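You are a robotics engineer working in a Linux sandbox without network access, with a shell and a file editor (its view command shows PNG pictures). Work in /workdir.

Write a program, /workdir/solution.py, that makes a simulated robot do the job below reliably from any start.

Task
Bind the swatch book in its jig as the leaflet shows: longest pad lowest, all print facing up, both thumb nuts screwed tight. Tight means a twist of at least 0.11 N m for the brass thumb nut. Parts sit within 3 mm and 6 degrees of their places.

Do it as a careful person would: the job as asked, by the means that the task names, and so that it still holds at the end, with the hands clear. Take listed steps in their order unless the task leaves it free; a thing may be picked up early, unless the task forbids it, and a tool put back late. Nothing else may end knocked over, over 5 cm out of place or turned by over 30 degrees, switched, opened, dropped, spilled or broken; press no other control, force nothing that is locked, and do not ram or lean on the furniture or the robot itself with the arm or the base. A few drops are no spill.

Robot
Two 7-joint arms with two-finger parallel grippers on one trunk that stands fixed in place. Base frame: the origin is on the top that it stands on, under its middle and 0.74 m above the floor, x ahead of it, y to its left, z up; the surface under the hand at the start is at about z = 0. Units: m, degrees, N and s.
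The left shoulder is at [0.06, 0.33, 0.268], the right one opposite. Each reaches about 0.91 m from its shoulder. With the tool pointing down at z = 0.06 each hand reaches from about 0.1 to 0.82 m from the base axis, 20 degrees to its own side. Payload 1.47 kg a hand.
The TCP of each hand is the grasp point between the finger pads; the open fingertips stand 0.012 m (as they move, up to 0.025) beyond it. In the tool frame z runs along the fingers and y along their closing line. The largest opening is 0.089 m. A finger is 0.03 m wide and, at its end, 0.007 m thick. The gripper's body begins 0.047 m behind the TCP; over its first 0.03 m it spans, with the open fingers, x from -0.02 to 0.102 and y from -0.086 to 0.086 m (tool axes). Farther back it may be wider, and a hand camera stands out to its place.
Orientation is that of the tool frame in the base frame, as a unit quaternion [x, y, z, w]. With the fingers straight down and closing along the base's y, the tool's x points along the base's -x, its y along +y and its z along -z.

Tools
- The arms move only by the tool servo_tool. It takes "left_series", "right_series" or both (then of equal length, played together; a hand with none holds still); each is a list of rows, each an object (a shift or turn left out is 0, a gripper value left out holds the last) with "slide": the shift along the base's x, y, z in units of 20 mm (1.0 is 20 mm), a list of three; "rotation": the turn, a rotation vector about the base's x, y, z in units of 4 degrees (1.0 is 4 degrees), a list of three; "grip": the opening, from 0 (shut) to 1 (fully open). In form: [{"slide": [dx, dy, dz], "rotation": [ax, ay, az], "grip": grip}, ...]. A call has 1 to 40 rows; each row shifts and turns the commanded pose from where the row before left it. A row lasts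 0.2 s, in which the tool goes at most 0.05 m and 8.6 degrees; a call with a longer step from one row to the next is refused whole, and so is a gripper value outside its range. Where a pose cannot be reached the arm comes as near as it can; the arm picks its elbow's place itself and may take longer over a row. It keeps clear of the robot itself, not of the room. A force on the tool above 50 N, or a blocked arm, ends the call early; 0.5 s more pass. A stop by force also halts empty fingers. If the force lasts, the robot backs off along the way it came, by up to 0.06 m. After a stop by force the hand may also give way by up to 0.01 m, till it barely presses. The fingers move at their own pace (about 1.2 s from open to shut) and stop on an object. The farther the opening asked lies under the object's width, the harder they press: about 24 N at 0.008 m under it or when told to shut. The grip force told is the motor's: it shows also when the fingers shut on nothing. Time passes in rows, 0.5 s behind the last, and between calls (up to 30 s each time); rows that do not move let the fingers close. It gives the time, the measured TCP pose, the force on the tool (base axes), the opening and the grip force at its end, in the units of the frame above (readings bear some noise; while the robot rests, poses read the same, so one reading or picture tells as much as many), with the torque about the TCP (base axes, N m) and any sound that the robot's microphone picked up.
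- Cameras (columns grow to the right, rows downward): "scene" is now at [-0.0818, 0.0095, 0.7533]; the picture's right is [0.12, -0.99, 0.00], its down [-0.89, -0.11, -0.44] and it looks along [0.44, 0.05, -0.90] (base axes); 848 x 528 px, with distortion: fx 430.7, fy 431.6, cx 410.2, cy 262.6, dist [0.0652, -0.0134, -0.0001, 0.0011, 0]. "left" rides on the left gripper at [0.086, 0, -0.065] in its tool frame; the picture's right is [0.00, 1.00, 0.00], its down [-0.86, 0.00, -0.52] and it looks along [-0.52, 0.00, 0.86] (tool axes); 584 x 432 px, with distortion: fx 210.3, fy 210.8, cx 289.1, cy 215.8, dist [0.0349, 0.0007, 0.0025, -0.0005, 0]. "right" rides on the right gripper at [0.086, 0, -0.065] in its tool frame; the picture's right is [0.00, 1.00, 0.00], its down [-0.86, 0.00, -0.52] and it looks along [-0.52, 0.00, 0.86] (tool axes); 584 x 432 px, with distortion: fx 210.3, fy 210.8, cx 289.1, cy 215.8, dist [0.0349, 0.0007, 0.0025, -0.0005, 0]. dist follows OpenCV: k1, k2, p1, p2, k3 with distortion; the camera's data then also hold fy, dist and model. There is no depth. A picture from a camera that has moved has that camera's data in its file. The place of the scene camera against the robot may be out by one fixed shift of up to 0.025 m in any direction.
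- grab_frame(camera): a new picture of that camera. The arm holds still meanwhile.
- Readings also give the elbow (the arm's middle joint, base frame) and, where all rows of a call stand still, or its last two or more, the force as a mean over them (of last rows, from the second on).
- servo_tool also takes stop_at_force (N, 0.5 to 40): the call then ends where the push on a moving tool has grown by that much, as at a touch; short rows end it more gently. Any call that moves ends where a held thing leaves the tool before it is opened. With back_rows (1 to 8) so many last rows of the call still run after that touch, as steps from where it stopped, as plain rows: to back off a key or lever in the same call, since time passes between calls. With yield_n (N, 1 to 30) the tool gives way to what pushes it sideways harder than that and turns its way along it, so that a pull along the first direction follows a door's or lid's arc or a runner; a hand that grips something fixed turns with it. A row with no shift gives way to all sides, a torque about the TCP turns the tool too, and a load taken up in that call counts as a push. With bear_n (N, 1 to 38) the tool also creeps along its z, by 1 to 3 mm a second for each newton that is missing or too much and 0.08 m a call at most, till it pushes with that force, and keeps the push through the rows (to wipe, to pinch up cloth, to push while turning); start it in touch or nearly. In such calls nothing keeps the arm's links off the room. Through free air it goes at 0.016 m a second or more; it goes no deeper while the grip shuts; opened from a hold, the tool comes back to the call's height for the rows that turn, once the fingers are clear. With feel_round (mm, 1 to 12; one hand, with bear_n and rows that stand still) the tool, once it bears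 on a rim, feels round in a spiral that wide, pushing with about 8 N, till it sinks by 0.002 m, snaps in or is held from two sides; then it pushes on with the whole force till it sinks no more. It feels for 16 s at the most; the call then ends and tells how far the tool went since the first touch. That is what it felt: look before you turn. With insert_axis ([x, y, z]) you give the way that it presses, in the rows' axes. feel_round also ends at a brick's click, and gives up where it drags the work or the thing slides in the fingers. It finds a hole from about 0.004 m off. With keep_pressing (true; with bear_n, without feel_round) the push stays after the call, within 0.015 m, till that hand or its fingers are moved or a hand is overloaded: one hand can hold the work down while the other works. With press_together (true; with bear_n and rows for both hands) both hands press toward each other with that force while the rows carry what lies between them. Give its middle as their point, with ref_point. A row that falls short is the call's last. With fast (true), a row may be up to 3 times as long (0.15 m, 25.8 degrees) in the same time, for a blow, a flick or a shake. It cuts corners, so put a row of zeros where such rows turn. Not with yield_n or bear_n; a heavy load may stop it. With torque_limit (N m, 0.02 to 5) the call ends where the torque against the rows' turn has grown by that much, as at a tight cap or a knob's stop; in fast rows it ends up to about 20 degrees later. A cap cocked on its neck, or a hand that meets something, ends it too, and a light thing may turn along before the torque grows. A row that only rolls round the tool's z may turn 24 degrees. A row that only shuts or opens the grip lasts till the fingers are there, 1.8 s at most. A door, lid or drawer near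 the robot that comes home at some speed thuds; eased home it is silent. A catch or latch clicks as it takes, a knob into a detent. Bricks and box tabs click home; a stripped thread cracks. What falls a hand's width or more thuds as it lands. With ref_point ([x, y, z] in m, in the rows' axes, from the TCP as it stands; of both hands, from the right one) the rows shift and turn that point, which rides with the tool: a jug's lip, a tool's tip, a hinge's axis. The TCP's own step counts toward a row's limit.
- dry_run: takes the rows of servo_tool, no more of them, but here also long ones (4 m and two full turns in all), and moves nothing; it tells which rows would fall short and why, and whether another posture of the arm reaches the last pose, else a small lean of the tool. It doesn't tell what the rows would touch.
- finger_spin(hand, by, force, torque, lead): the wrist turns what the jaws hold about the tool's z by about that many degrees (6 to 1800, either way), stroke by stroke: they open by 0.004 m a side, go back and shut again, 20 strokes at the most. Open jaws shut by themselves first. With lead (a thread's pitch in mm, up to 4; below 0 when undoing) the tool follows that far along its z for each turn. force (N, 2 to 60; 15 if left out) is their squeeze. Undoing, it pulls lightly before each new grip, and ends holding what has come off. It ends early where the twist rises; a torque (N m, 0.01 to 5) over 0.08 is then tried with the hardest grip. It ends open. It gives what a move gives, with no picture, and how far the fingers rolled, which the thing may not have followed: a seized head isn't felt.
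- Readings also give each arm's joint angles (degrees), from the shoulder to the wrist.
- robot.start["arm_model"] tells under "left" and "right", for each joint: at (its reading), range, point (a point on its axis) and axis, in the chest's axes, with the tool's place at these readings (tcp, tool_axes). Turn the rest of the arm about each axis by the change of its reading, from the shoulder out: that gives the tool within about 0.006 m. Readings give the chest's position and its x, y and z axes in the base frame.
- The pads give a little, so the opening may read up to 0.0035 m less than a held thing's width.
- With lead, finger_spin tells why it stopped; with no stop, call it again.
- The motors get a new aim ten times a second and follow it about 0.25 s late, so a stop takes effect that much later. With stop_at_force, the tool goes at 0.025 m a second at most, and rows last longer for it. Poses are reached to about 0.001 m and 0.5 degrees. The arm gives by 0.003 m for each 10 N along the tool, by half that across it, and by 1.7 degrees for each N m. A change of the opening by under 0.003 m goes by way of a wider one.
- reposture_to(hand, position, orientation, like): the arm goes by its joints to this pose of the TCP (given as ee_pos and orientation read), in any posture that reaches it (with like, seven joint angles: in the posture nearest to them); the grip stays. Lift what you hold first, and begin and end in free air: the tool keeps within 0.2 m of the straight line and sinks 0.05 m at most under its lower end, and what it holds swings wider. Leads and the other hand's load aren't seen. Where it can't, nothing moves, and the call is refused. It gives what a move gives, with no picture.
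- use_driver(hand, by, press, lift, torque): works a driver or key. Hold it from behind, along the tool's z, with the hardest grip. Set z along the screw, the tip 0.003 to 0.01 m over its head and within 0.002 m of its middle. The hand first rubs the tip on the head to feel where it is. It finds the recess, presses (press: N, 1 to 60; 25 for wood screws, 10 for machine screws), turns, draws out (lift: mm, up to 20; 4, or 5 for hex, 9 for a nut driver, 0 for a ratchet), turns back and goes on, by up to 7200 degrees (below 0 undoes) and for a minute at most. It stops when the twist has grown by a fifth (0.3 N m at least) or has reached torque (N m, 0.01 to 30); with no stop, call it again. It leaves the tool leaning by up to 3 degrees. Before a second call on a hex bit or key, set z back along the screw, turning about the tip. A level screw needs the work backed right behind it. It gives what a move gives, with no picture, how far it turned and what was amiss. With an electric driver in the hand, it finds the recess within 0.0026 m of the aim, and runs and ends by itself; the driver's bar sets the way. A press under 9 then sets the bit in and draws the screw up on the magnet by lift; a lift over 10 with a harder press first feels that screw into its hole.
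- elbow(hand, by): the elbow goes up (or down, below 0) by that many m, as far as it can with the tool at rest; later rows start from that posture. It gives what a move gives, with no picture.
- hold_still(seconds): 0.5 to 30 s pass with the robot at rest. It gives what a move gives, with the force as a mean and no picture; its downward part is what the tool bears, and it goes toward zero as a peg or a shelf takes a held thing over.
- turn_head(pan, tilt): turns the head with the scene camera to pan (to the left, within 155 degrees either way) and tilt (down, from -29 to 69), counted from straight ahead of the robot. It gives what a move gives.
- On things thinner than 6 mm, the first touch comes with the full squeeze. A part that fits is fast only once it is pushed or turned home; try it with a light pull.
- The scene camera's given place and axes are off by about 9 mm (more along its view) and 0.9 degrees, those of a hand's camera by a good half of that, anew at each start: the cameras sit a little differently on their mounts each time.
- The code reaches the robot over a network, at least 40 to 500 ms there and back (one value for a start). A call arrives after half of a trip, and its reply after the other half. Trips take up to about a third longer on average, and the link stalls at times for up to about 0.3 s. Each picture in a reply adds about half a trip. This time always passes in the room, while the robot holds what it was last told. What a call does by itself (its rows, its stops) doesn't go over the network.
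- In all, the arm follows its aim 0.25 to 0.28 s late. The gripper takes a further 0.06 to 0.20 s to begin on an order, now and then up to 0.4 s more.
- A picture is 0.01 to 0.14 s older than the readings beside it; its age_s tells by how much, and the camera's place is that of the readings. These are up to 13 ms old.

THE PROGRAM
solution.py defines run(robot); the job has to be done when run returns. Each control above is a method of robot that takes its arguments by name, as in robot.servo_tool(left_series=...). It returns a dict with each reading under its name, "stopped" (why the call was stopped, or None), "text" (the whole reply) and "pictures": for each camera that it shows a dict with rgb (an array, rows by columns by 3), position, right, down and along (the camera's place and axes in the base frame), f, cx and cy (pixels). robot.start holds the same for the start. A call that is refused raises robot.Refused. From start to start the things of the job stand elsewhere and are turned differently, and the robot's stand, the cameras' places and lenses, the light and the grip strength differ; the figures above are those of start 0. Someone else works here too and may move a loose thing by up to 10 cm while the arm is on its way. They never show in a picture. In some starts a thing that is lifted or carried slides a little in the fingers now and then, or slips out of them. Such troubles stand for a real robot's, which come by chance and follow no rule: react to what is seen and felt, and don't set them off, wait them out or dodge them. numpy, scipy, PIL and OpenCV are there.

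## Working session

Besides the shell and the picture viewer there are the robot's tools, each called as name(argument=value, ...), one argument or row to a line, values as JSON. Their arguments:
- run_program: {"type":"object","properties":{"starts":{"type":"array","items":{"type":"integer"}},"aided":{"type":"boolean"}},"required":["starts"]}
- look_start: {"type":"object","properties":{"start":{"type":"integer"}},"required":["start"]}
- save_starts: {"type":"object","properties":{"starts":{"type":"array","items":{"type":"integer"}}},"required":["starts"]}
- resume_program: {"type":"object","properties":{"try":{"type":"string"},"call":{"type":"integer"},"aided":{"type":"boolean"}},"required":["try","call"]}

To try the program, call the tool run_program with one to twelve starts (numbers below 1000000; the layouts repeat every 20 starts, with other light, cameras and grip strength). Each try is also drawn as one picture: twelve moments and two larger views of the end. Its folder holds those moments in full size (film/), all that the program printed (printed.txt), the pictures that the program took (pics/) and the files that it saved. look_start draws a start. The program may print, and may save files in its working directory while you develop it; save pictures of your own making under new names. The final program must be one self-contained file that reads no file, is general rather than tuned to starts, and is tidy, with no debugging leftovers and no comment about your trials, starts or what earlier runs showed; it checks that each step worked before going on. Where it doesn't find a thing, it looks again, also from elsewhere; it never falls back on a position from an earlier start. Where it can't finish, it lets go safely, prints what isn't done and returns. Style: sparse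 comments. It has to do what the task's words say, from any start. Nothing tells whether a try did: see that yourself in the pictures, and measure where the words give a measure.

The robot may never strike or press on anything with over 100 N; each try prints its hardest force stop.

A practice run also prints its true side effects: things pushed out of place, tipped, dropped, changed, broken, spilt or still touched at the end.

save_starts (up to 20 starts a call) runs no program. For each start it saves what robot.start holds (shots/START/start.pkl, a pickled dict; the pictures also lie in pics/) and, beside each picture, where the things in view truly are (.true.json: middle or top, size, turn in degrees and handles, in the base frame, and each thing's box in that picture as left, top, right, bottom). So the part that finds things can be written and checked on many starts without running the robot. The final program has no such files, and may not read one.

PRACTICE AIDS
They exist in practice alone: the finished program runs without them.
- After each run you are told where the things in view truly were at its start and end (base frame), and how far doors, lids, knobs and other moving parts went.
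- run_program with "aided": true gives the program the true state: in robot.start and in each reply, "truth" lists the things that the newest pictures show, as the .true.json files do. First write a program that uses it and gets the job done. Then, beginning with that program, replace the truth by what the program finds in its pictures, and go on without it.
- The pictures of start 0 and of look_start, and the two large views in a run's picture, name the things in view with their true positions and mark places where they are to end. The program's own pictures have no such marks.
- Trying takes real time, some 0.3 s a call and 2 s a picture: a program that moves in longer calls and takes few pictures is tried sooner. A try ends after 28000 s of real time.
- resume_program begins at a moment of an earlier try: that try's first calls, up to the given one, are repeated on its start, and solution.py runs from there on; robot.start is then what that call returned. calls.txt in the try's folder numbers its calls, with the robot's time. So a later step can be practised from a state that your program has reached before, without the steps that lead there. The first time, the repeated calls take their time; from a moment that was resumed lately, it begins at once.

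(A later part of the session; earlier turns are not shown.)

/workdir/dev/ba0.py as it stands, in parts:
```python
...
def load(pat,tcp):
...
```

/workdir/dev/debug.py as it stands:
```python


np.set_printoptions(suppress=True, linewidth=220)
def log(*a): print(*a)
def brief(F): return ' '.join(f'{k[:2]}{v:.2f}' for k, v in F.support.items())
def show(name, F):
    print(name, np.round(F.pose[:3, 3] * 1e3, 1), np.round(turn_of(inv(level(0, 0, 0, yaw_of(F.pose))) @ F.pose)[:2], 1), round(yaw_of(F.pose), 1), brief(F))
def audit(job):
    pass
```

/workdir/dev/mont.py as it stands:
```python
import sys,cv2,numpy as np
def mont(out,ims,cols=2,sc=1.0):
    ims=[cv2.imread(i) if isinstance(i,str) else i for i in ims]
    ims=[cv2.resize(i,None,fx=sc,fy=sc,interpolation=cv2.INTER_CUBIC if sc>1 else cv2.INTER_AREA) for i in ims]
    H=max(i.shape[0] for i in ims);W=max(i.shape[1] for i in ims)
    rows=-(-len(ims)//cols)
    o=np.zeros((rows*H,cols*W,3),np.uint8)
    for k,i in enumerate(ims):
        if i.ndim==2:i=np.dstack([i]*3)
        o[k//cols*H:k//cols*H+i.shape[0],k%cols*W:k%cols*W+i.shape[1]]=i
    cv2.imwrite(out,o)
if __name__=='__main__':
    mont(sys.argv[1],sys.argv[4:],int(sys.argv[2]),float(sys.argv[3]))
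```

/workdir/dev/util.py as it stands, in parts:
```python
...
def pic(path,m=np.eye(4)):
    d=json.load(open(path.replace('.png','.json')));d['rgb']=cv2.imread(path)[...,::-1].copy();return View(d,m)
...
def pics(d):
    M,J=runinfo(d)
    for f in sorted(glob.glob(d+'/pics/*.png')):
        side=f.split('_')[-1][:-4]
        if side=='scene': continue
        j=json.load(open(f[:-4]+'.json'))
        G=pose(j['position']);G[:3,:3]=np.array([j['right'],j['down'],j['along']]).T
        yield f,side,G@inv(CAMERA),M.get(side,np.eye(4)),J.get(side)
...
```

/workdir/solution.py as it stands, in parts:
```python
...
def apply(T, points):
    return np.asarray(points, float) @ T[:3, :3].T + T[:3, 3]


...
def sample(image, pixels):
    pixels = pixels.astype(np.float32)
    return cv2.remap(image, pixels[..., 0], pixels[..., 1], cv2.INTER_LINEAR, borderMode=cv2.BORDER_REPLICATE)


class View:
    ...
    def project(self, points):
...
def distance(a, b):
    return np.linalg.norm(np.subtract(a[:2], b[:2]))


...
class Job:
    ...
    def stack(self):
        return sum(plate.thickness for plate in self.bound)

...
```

```bash
cd /workdir && cat dev/util.py && ls dev runs && cat dev/e1.py && nproc && free -g
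```

```text
import json,sys,glob,os,time,pickle
sys.path.insert(0,'/workdir/dev')
from mont import mont
for _f in sorted(glob.glob('/workdir/src/*.py')): exec(open(_f).read())
exec(open("/workdir/dev/debug.py").read())
np.set_printoptions(suppress=True,linewidth=200,precision=2)
def pic(path,m=np.eye(4)):
    d=json.load(open(path.replace('.png','.json')));d['rgb']=cv2.imread(path)[...,::-1].copy();return View(d,m)
def drawfit(v,edges,T,sc=2,box=None):
    im=cv2.resize(v.rgb[...,::-1].copy(),None,fx=sc,fy=sc,interpolation=cv2.INTER_CUBIC)
    for e in edges:
        for p,q,f in zip(v.project(apply(T,e.points)),e.pixels,e.found):
            cv2.circle(im,tuple(np.round((p+.5)*sc-.5).astype(int).tolist()),0 if sc<4 else 1,(0,255,0),-1)
            if f: cv2.circle(im,tuple(np.round((q+.5)*sc-.5).astype(int).tolist()),0 if sc<4 else 1,(0,0,255),-1)
    if box is not None: im=im[box[1]*sc:box[3]*sc,box[0]*sc:box[2]*sc]
    return im
import re
def runinfo(d):
    t=open(d+('/log.txt' if os.path.exists(d+'/log.txt') else '/printed.txt')).read()
    M,J={},{}
    for m in re.finditer(r'jig (left|right) \[(.*?)\] \[.*?\] ([-\d.]+).*\n  mount \[(.*?)\] \[(.*?)\]',t):
        p=np.array(m[2].split(),float)/1e3
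        J[m[1]]=level(*p,float(m[3])); M[m[1]]=pose(np.array(m[4].split(),float)/1e3,np.array(m[5].split(),float))
    return M,J
def pics(d):
    M,J=runinfo(d)
    for f in sorted(glob.glob(d+'/pics/*.png')):
        side=f.split('_')[-1][:-4]
        if side=='scene': continue
        j=json.load(open(f[:-4]+'.json'))
        G=pose(j['position']);G[:3,:3]=np.array([j['right'],j['down'],j['along']]).T
        yield f,side,G@inv(CAMERA),M.get(side,np.eye(4)),J.get(side)
def callof(d,n):
    """call number of picture n"""
    ps=[int(os.path.basename(f)[:3]) for f in sorted(glob.glob(d+'/pics/*.png')) if not os.path.basename(f).startswith('000')]
    cs=[l.split() for l in open(d+'/calls.txt') if 'grab_frame' in l]
    return cs[ps.index(n)][:2]
dev:
ba0.py
base.py
caltest.py
cam.py
coverset.py
debug.py
e1.py
hard.txt
layouts.pkl
mont.py
restset.pkl
resttest.py
seattest.py
stats.py
t1.py
t2.py
t_trace.py
util.py
v1_debug.py
x1.py
x2.py

runs:
002_start0
003_start0
004_start0
005_start0
006_start18
007_start10
008_start10
009_start10
010_start10
011_start10
012_start18
012_start19
013_start1
013_start2
013_start3
013_start4
013_start5
013_start6
013_start7
013_start8
014_start2
015_start2
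016_start2
017_start1
018_start1
def run(robot):
    a=Arm(robot,'right')
    def st(n): print(n,np.round(a.pose[:3,3]*1e3,1),a.force,str(a.stopped)[28:60])
    def tr():
        r=robot.grab_frame(camera='right')
        t=r['truth']; t=t['things'] if isinstance(t,dict) and 'things' in t else t
        print('   ',[(x['centre'],x['tilt'],x['foot_top_z']) for x in t if x['name'] in('front cover','pink card pad')], np.round(a.bias*1e3,1))
    a.look();a.look();tr()
    a.move(upright((0.260,0.109),0.10,90),grip=SHUT); a.grip(SHUT); a.look()
    a.move(upright((0.260,0.109),0.075,90)); a.look();tr()
    for z in (0.070,0.068,0.066,0.064,0.062):
        a.move(upright((0.260,0.109),z,90),step=0.002); st(z); tr()
    a.move(upright((0.260,0.109),0.1,90)); a.look();tr()
    a.move(upright((0.34,0.109),0.1,90),upright((0.34,0.109),0.04,90)); a.look();a.look()
    for z in (0.030,0.028,0.026,0.024,0.022):
        a.move(upright((0.340,0.109),z,90),step=0.002); st(z)
    a.rise()
2
               total        used        free      shared  buff/cache   available
Mem:               3           0           3           0           0           3
Swap:              0           0           0
```

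View /workdir/start0/pics/000_scene.png

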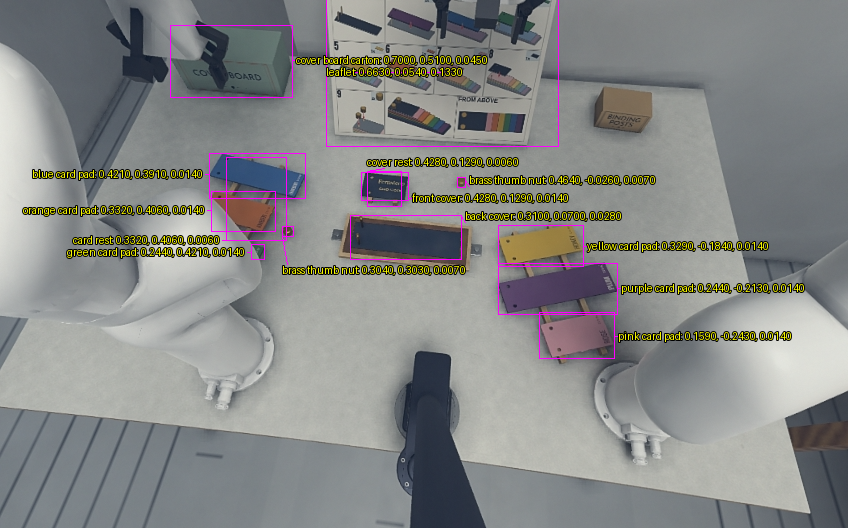

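```bash
cd /workdir && python3 - <<'E'
import pickle,json,glob,numpy as np
L=pickle.load(open('dev/layouts.pkl','rb'))
print(type(L), list(L)[:3] if hasattr(L,'keys') else L[0])
l=L[0]
print(type(l)); 
for k in (l if not isinstance(l,dict) else l.items()): print(str(k)[:330])
E
cat dev/hard.txt | head -30; cat dev/seattest.py; cat dev/mont.py
```

```text
<class 'dict'> [0, 1, 2]
<class 'dict'>
('back cover', (0.31, 0.07, -90.0))
('blue', (0.421, 0.391, -99.0))
('nut1', (0.304, 0.303, -125.0))
('nut2', (0.464, -0.026, -40.0))
('card rest', (0.332, 0.406, -99.0))
('cover board carton', (0.7, 0.51, -88.0))
('cover rest', (0.428, 0.129, -90.0))
('front cover', (0.428, 0.129, -90.0))
('green', (0.244, 0.421, -99.0))
('leaflet', (0.663, 0.054, -87.0))
('orange', (0.332, 0.406, -99.0))
('pink', (0.159, -0.243, -71.0))
('purple', (0.244, -0.213, -71.0))
('yellow', (0.329, -0.184, -71.0))
[(0, 'purple', 0.244, -0.213, -71.0), (0, 'green', 0.244, 0.421, -99.0), (0, 'pink', 0.159, -0.243, -71.0), (1, 'green', 0.192, 0.298, -99.0), (1, 'orange', 0.281, 0.285, -99.0), (1, 'pink', 0.206, -0.299, -100.0), (1, 'nut1', 0.192, 0.039, 143.0), (2, 'pink', 0.276, -0.313, -119.0), (2, 'nut1', 0.152, -0.099, 150.0), (2, 'nut2', 0.186, 0.012, -76.0), (3, 'green', 0.196, 0.31, -93.0), (3, 'orange', 0.286, 0.306, -93.0), (3, 'pink', 0.155, -0.181, -89.0), (4, 'green', 0.206, 0.367, -118.0), (4, 'orange', 0.285, 0.325, -118.0), (5, 'green', 0.198, 0.334, -78.0), (5, 'orange', 0.286, 0.352, -78.0), (6, 'green', 0.158, 0.136, -76.0), (6, 'pink', 0.227, -0.481, -77.0), (6, 'nut1', 0.181, -0.217, -143.0), (7, 'purple', 0.273, -0.29, -107.0), (7, 'green', 0.237, 0.281, -113.0), (7, 'pink', 0.187, -0.264, -107.0), (8, 'green', 0.235, 0.292, -93.0), (8, 'pink', 0.226, -0.276, -117.0), (8, 'nut1', 0.172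, -0.124, -32.0), (9, 'green', 0.099, 0.148, -110.0), (9, 'pink', 0.222, -0.434, -106.0), (9, 'nut1', 0.168, -0.167, -80.0), (10, 'nut1', 0.163, 0.086, 93.0), (11, 'pink', 0.27, -0.237, -77.0), (12, 'green', 0.264, 0.339, -109.0), (12, 'pink', 0.238, -0.331, -103.0), (12, 'nut1', 0.168, -0.007, 71.0), (13, 'purple', 0.245, -0.466, -83.0), (13, 'pink', 0.156, -0.478, -83.0), (14, 'pink', 0.153, -0.5, -118.0), (15, 'purple', 0.255, -0.207, -69.0), (15, 'green', 0.261, 0.364, -85.0), (15, 'pink', 0.171, -0.24, -69.0), (15, 'nut1', 0.18, 0.193, 109.0), (16, 'green', 0.22, 0.181, -78.0), (16, 'pink', 0.272, -0.394, -86.0), (16, 'nut1', 0.124, -0.008, -81.0), (17, 'purple', 0.285, -0.298, -97.0), (17, 'pink', 0.196, -0.287, -97.0), (17, 'nut1', 0.164, 0.162, 98.0), (18, 'purple', 0.254, -0.351, -88.0), (18, 'green', 0.189, 0.29, -86.0), (18, 'orange', 0.279, 0.297, -86.0), (18, 'pink', 0.164, -0.355, -88.0), (18, 'nut1', 0.189, -0.051, 110.0), (19, 'green', 0.274, 0.323, -108.0), (19, 'pink', 0.244, -0.393, -57.0)]exec(open('dev/util.py').read())
def posts_edges(view,T,reach): return [e for s in (-1,1) for e in post_edges(view,T,reach,[0,s*HOLE_SIDE,POST_LENGTH])]
for d in sorted(glob.glob('runs/01[23]_*')):
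    M,J=runinfo(d); out=[]
    for f,s,T,m,j in pics(d):
        if int(os.path.basename(f)[:3])<50: continue
        h=0
        for P in PLATES:
            h+=P.thickness; place=raised(j,h)
            if distance(T[:,3],apply(place,middle_of(P)))<0.004 and abs(T[2,3]-0.1)<0.0035:
                v=pic(f,m); F=fit_plate(v,P,place,[0.003,0.003,0.006,1.5,3,2],[16]+FINE); e=inv(place)@F.pose
                if merit(F)>1 and e[2,3]<0.012:
                    G=fit_upright([v],posts_edges,j,0.001,reaches=FINE[2:])
                    out.append(f"{P.name[:2]} {np.round((inv(j)@G.pose)[:2,3]*1e3,1)} {G.support.get('posts',0):.2f} pl{np.round(e[:3,3]*1e3,1)}")
    print(d[5:],' | '.join(out))
import sys,cv2,numpy as np
def mont(out,ims,cols=2,sc=1.0):
    ims=[cv2.imread(i) if isinstance(i,str) else i for i in ims]
    ims=[cv2.resize(i,None,fx=sc,fy=sc,interpolation=cv2.INTER_CUBIC if sc>1 else cv2.INTER_AREA) for i in ims]
    H=max(i.shape[0] for i in ims);W=max(i.shape[1] for i in ims)
    rows=-(-len(ims)//cols)
    o=np.zeros((rows*H,cols*W,3),np.uint8)
    for k,i in enumerate(ims):
        if i.ndim==2:i=np.dstack([i]*3)
        o[k//cols*H:k//cols*H+i.shape[0],k%cols*W:k%cols*W+i.shape[1]]=i
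    cv2.imwrite(out,o)
if __name__=='__main__':
    mont(sys.argv[1],sys.argv[4:],int(sys.argv[2]),float(sys.argv[3]))
```

```bash
cd /workdir && python3 - <<'E'
import pickle,numpy as np
L=pickle.load(open('dev/layouts.pkl','rb'))
for k,l in L.items(): print(k,'jig',l['back cover'],'nuts',l['nut1'][:2],l['nut2'][:2],'leaf',l['leaflet'][:2],'dbase',[round(min(np.hypot(l[n][0]-.06,abs(l[n][1])-.33),9),3) for n in('nut1','nut2')])
E
ls runs/013_start8 runs/013_start8/film; python3 - <<'E'
import json
t=json.load(open('/workdir/shots/0/pics/000_scene.true.json'))
t=t['things'] if isinstance(t,dict) and 'things' in t else t
for x in t:
    if 'jig' in x['name'] or 'back' in x['name'] or 'nut' in x['name']: print(x)
E
```

```text
0 jig (0.31, 0.07, -90.0) nuts (0.304, 0.303) (0.464, -0.026) leaf (0.663, 0.054) dbase [np.float64(0.245), np.float64(0.506)]
1 jig (0.26, 0.02, -90.0) nuts (0.192, 0.039) (0.36, 0.439) leaf (0.6, -0.038) dbase [np.float64(0.32), np.float64(0.319)]
2 jig (0.31, -0.08, -90.0) nuts (0.152, -0.099) (0.186, 0.012) leaf (0.662, -0.17) dbase [np.float64(0.249), np.float64(0.342)]
3 jig (0.31, 0.07, -90.0) nuts (0.438, 0.091) (0.502, 0.128) leaf (0.668, 0.147) dbase [np.float64(0.447), np.float64(0.486)]
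4 jig (0.31, 0.02, -90.0) nuts (0.499, 0.123) (0.512, -0.004) leaf (0.655, 0.034) dbase [np.float64(0.485), np.float64(0.557)]
5 jig (0.31, 0.07, -90.0) nuts (0.328, -0.13) (0.38, -0.042) leaf (0.645, 0.106) dbase [np.float64(0.334), np.float64(0.431)]
6 jig (0.31, -0.13, -90.0) nuts (0.181, -0.217) (0.233, -0.038) leaf (0.634, -0.23) dbase [np.float64(0.166), np.float64(0.339)]
7 jig (0.31, -0.03, -90.0) nuts (0.224, 0.052) (0.484, 0.38) leaf (0.608, -0.034) dbase [np.float64(0.323), np.float64(0.427)]
8 jig (0.31, -0.03, -90.0) nuts (0.172, -0.124) (0.21, -0.129) leaf (0.614, 0.04) dbase [np.float64(0.234), np.float64(0.251)]
9 jig (0.26, -0.18, -90.0) nuts (0.168, -0.167) (0.366, 0.141) leaf (0.606, -0.231) dbase [np.float64(0.196), np.float64(0.36)]
10 jig (0.31, 0.02, -90.0) nuts (0.163, 0.086) (0.392, 0.142) leaf (0.669, -0.094) dbase [np.float64(0.265), np.float64(0.382)]
11 jig (0.31, 0.07, -90.0) nuts (0.218, -0.037) (0.474, 0.181) leaf (0.662, -0.014) dbase [np.float64(0.333), np.float64(0.44)]
12 jig (0.31, -0.03, -90.0) nuts (0.168, -0.007) (0.393, -0.041) leaf (0.63, -0.09) dbase [np.float64(0.341), np.float64(0.441)]
13 jig (0.31, -0.13, -90.0) nuts (0.355, -0.299) (0.5, -0.033) leaf (0.664, -0.048) dbase [np.float64(0.297), np.float64(0.531)]
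14 jig (0.31, -0.23, -90.0) nuts (0.389, -0.155) (0.457, -0.173) leaf (0.636, -0.261) dbase [np.float64(0.373), np.float64(0.427)]
15 jig (0.26, 0.07, -90.0) nuts (0.18, 0.193) (0.334, 0.221) leaf (0.603, 0.047) dbase [np.float64(0.182), np.float64(0.295)]
16 jig (0.31, -0.08, -90.0) nuts (0.124, -0.008) (0.409, -0.2) leaf (0.63, -0.209) dbase [np.float64(0.328), np.float64(0.372)]
17 jig (0.31, 0.02, -90.0) nuts (0.164, 0.162) (0.476, 0.126) leaf (0.65, -0.013) dbase [np.float64(0.198), np.float64(0.463)]
18 jig (0.31, -0.03, -90.0) nuts (0.189, -0.051) (0.55, 0.178) leaf (0.647, -0.12) dbase [np.float64(0.307), np.float64(0.513)]
19 jig (0.31, -0.03, -90.0) nuts (0.404, 0.001) (0.619, 0.231) leaf (0.615, -0.13) dbase [np.float64(0.476), np.float64(0.568)]
runs/013_start8:
calls.txt
film
film.png
pics
printed.txt
solution.py

runs/013_start8/film:
00_0s.png
01_17s.png
02_28s.png
03_47s.png
04_58s.png
05_81s.png
06_95s.png
07_114s.png
08_129s.png
09_152s.png
10_169s.png
11_196s.png
{'name': 'brass thumb nut', 'centre': [0.304, 0.303, 0.007], 'size': [0.017, 0.016, 0.013], 'yaw': -125.0, 'tilt': 0, 'foot_top_z': [0.0, 0.013], 'box': [282, 226, 293, 236]}
{'name': 'brass thumb nut', 'centre': [0.464, -0.026, 0.007], 'size': [0.017, 0.016, 0.013], 'yaw': -40.0, 'tilt': 0, 'foot_top_z': [0.0, 0.013], 'box': [457, 177, 465, 187]}
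{'name': 'back cover', 'centre': [0.31, 0.07, 0.028], 'size': [0.21, 0.058, 0.04], 'yaw': -90.0, 'tilt': 0, 'foot_top_z': [0.008, 0.048], 'box': [350, 215, 461, 259]}
```

```bash
cd /workdir && grep -h -E "nut held|  post |nut depth|nut grasp" runs/013_start{1,3,4,7}/printed.txt | cut -c1-100 | head -48; grep -c . runs/013_start1/calls.txt; grep -h "dry" runs/013_start6/printed.txt | sort | uniq -c | sort -rn | head -8 | cut -c1-220
```

```text
  nut grasp left 60 0.0
  nut held [-1.3 -0.  28.9] [-0.5  0.2 28.9] nu0.78 0.0163
  nut held [-1.3 -0.  28.9] [-1.2  0.  28.9] nu0.39 0.0163
  post [ 0.83 -0.7 ] po1.00
  nut held [-1.3 -0.  28.9] [-1.1  0.2 28.9] nu0.50 0.0163
  nut depth 0.85 [-0.27 -1.7 ]
  nut held [-1.3 -0.  28.9] [-1.1  0.1 28.9] nu0.56 0.0163
  nut depth 0.71 [ 0.89 -0.74]
  nut held [-1.3 -0.  28.9] [-1.1  0.1 28.9] nu0.47 0.0163
  nut depth 0.56 [-0.17  0.43]
  nut held [-1.3 -0.  28.9] [-1.1  0.2 28.9] nu0.53 0.0163
  nut depth 3.12 [-1.46  0.33]
  nut grasp left 0 0.05
  nut held [ 0.3  0.  29.9] [ 0.   0.2 29.9] nu0.83 0.0158
  nut held [ 0.3  0.  29.9] [-0.4  0.1 29.9] nu0.50 0.0158
  post [0.21 0.22] po1.00
  nut held [ 0.3  0.  29.9] [-0.4  0.  29.9] nu0.58 0.0158
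  nut depth 2.38 [0.65 0.08]
  nut grasp left -150 0.0
  nut grasp left -120 0.0
  nut held [-0.7 -0.  28.8] [-0.6  0.2 28.8] nu1.00 0.0167
  nut held [-0.7 -0.  28.8] [-0.7  0.3 28.8] nu0.53 0.0167
  post [0.15 0.08] po1.00
  nut held [-0.7 -0.  28.8] [-0.8  0.3 28.8] nu0.50 0.0167
  nut depth 2.39 [-0.15  0.46]
  nut grasp left -150 0.0
  nut held [ 0.5 -0.  29.9] [-0.1  0.2 29.9] nu0.92 0.0162
  nut held [ 0.5 -0.  29.9] [-0.2  0.2 29.9] nu0.45 0.0162
  post [ 0.26 -0.43] po1.00
  nut held [ 0.5 -0.  29.9] [-0.1  0.1 29.9] nu0.58 0.0162
  nut depth 2.54 [-0.11  0.72]
  nut grasp left -150 0.0
  nut held [-0.5 -0.  29.1] [-0.6 -0.3 29.1] nu0.97 0.0163
  nut held [-0.5 -0.  29.1] [-0.8 -0.3 29.1] nu0.58 0.0163
  post [ 0.54 -0.15] po1.00
  nut held [-0.5 -0.  29.1] [-0.9 -0.5 29.1] nu0.67 0.0163
  nut depth 2.41 [ 0.04 -0.37]
  nut grasp left -150 0.0
  nut held [ 0.4  0.  29.4] [ 0.2 -0.3 29.4] nu0.97 0.0163
  nut held [ 0.4  0.  29.4] [-0.1 -0.5 29.4] nu0.50 0.0163
  post [0.61 0.52] po1.00
  nut held [ 0.4  0.  29.4] [-0.1 -0.6 29.4] nu0.58 0.0163
  nut depth 2.57 [-0.19 -0.16]
  nut grasp left 0 0.0
  nut held [ 0.7  0.  29.1] [ 0.8  0.2 29.1] nu1.00 0.0168
  nut held [ 0.7  0.  29.1] [ 0.3  0.2 29.1] nu0.47 0.0168
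  post [0.89 0.06] po1.00
  nut held [ 0.7  0.  29.1] [ 0.2  0.4 29.1] nu0.44 0.0168
392
      3     dry left [ 0.181 -0.217  0.029] 60 left hand would fall short: row 3, 4, 5 (row 3: the arm would meet the other arm; short by 0.016 m and 4.0 degrees; no clear posture reaches
      3     dry left [ 0.181 -0.217  0.029] 0 left hand would fall short: row 2, 3, 4 (row 2: the arm would meet the other arm; short by 0.017 m and 1.0 degrees; no clear posture reaches
      3     dry left [ 0.181 -0.217  0.029] -30 left hand would fall short: row 2, 3, 4 (row 2: the arm would meet the other arm; short by 0.027 m and 8.0 degrees; no clear posture reaches
      2     dry right [ 0.182 -0.217  0.029] 90 right hand would fall short: row 6 (row 6: joint 2, 4 at its end (1 is at the shoulder); short by 0.02 m and 0.0 degrees; another posture of
      2     dry right [ 0.181 -0.217  0.029] 60 right hand would fall short: row 5 (row 5: joint 2, 4 at its end (1 is at the shoulder); short by 0.029 m and 0.0 degrees; another posture o
      2     dry right [ 0.181 -0.217  0.029] 30 right hand would fall short: row 4 (row 4: joint 2, 4 at its end (1 is at the shoulder); short by 0.031 m and 0.0 degrees; another posture o
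      2     dry right [ 0.181 -0.217  0.029] 30 right hand would fall short: row 4 (row 4: joint 2, 4 at its end (1 is at the shoulder); short by 0.03 m and 0.0 degrees; another posture of
      2     dry right [ 0.181 -0.217  0.029] 0 right hand would fall short: row 4 (row 4: joint 2, 4 at its end (1 is at the shoulder); short by 0.031 m and 0.0 degrees; another posture o
```

```bash
cd /workdir && grep -h -B1 -A3 "feel_round" runs/01[456]_start2/solution.py | cut -c1-200 | head -30; cat > dev/t3.py <<'E'
exec(open('dev/util.py').read())
d='runs/013_start1'
ims=[]
for f,s,T,m,j in pics(d):
    if s=='left' and abs(T[2,3]-0.15)<0.003 and distance(T[:,3],j[:,3])<0.09:
        v=pic(f,m)
        xs,ys=np.meshgrid(np.arange(-0.26,0.08,0.0004),np.arange(0.07,-0.07,-0.0004))
        P=apply(j,np.stack([xs,ys,0*xs],-1).reshape(-1,3))
        im=sample(v.rgb,v.project(P).reshape(*xs.shape,2))[...,::-1].copy()
        for x in np.arange(-0.26,0.08,0.02): cv2.line(im,(int((x+.26)/.0004),0),(int((x+.26)/.0004),8),(0,0,255)); cv2.putText(im,str(round(x*1e3)),(int((x+.26)/.0004),20),0,0.35,(0,0,255))
        for y in np.arange(-0.06,0.07,0.01): cv2.line(im,(0,int((.07-y)/.0004)),(8,int((.07-y)/.0004)),(0,0,255)); cv2.putText(im,str(round(y*1e3)),(10,int((.07-y)/.0004)+4),0,0.35,(0,0,255))
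        cv2.imwrite('v/a.png',im);break
E
python3 dev/t3.py
```

```text
    go([{}]*5,bear_n=5)
    go([{}]*3,bear_n=8,feel_round=4)
    go([{}]*5,bear_n=8)
    go([{}]*5)
    go([{'slide':[0,0,0.1]},{},{},{},{}])
--
    go([{'slide':[0,0,-0.05]}]*8,stop_at_force=3)
    go([{}]*3,bear_n=8,feel_round=3)
    go([{}]*5)
    go([{'slide':[0,0,0.15]},{},{},{},{}])
    go([{'slide':[0,0.36,0.1]},{}])
    go([{'slide':[0,0,-0.05]}]*10,stop_at_force=3)
    go([{}]*3,bear_n=8,feel_round=3)
    go([{}]*5)
    go([{'slide':[0,0,0.12]},{},{},{},{}])
    go([{'slide':[0,0,-0.12]},{},{},{},{}])
    go([{}]*3,bear_n=8,feel_round=3)
    go([{}]*5)
    go([{'slide':[0,0,0.12]},{},{},{},{}])
--
    go([{}]*5)
    go([{}]*3,bear_n=8,feel_round=3)
    go([{}]*5)
    go([{'slide':[0,0,0.12]},{},{},{},{}])
    go([{'slide':[0,0,-0.12]},{},{},{},{}])
    go([{}]*3,bear_n=8,feel_round=3)
    go([{}]*5)
    go([{'slide':[0,0,0.12]},{},{},{},{}])
    go([{'slide':[0,0,-0.12]},{},{},{},{}])
```

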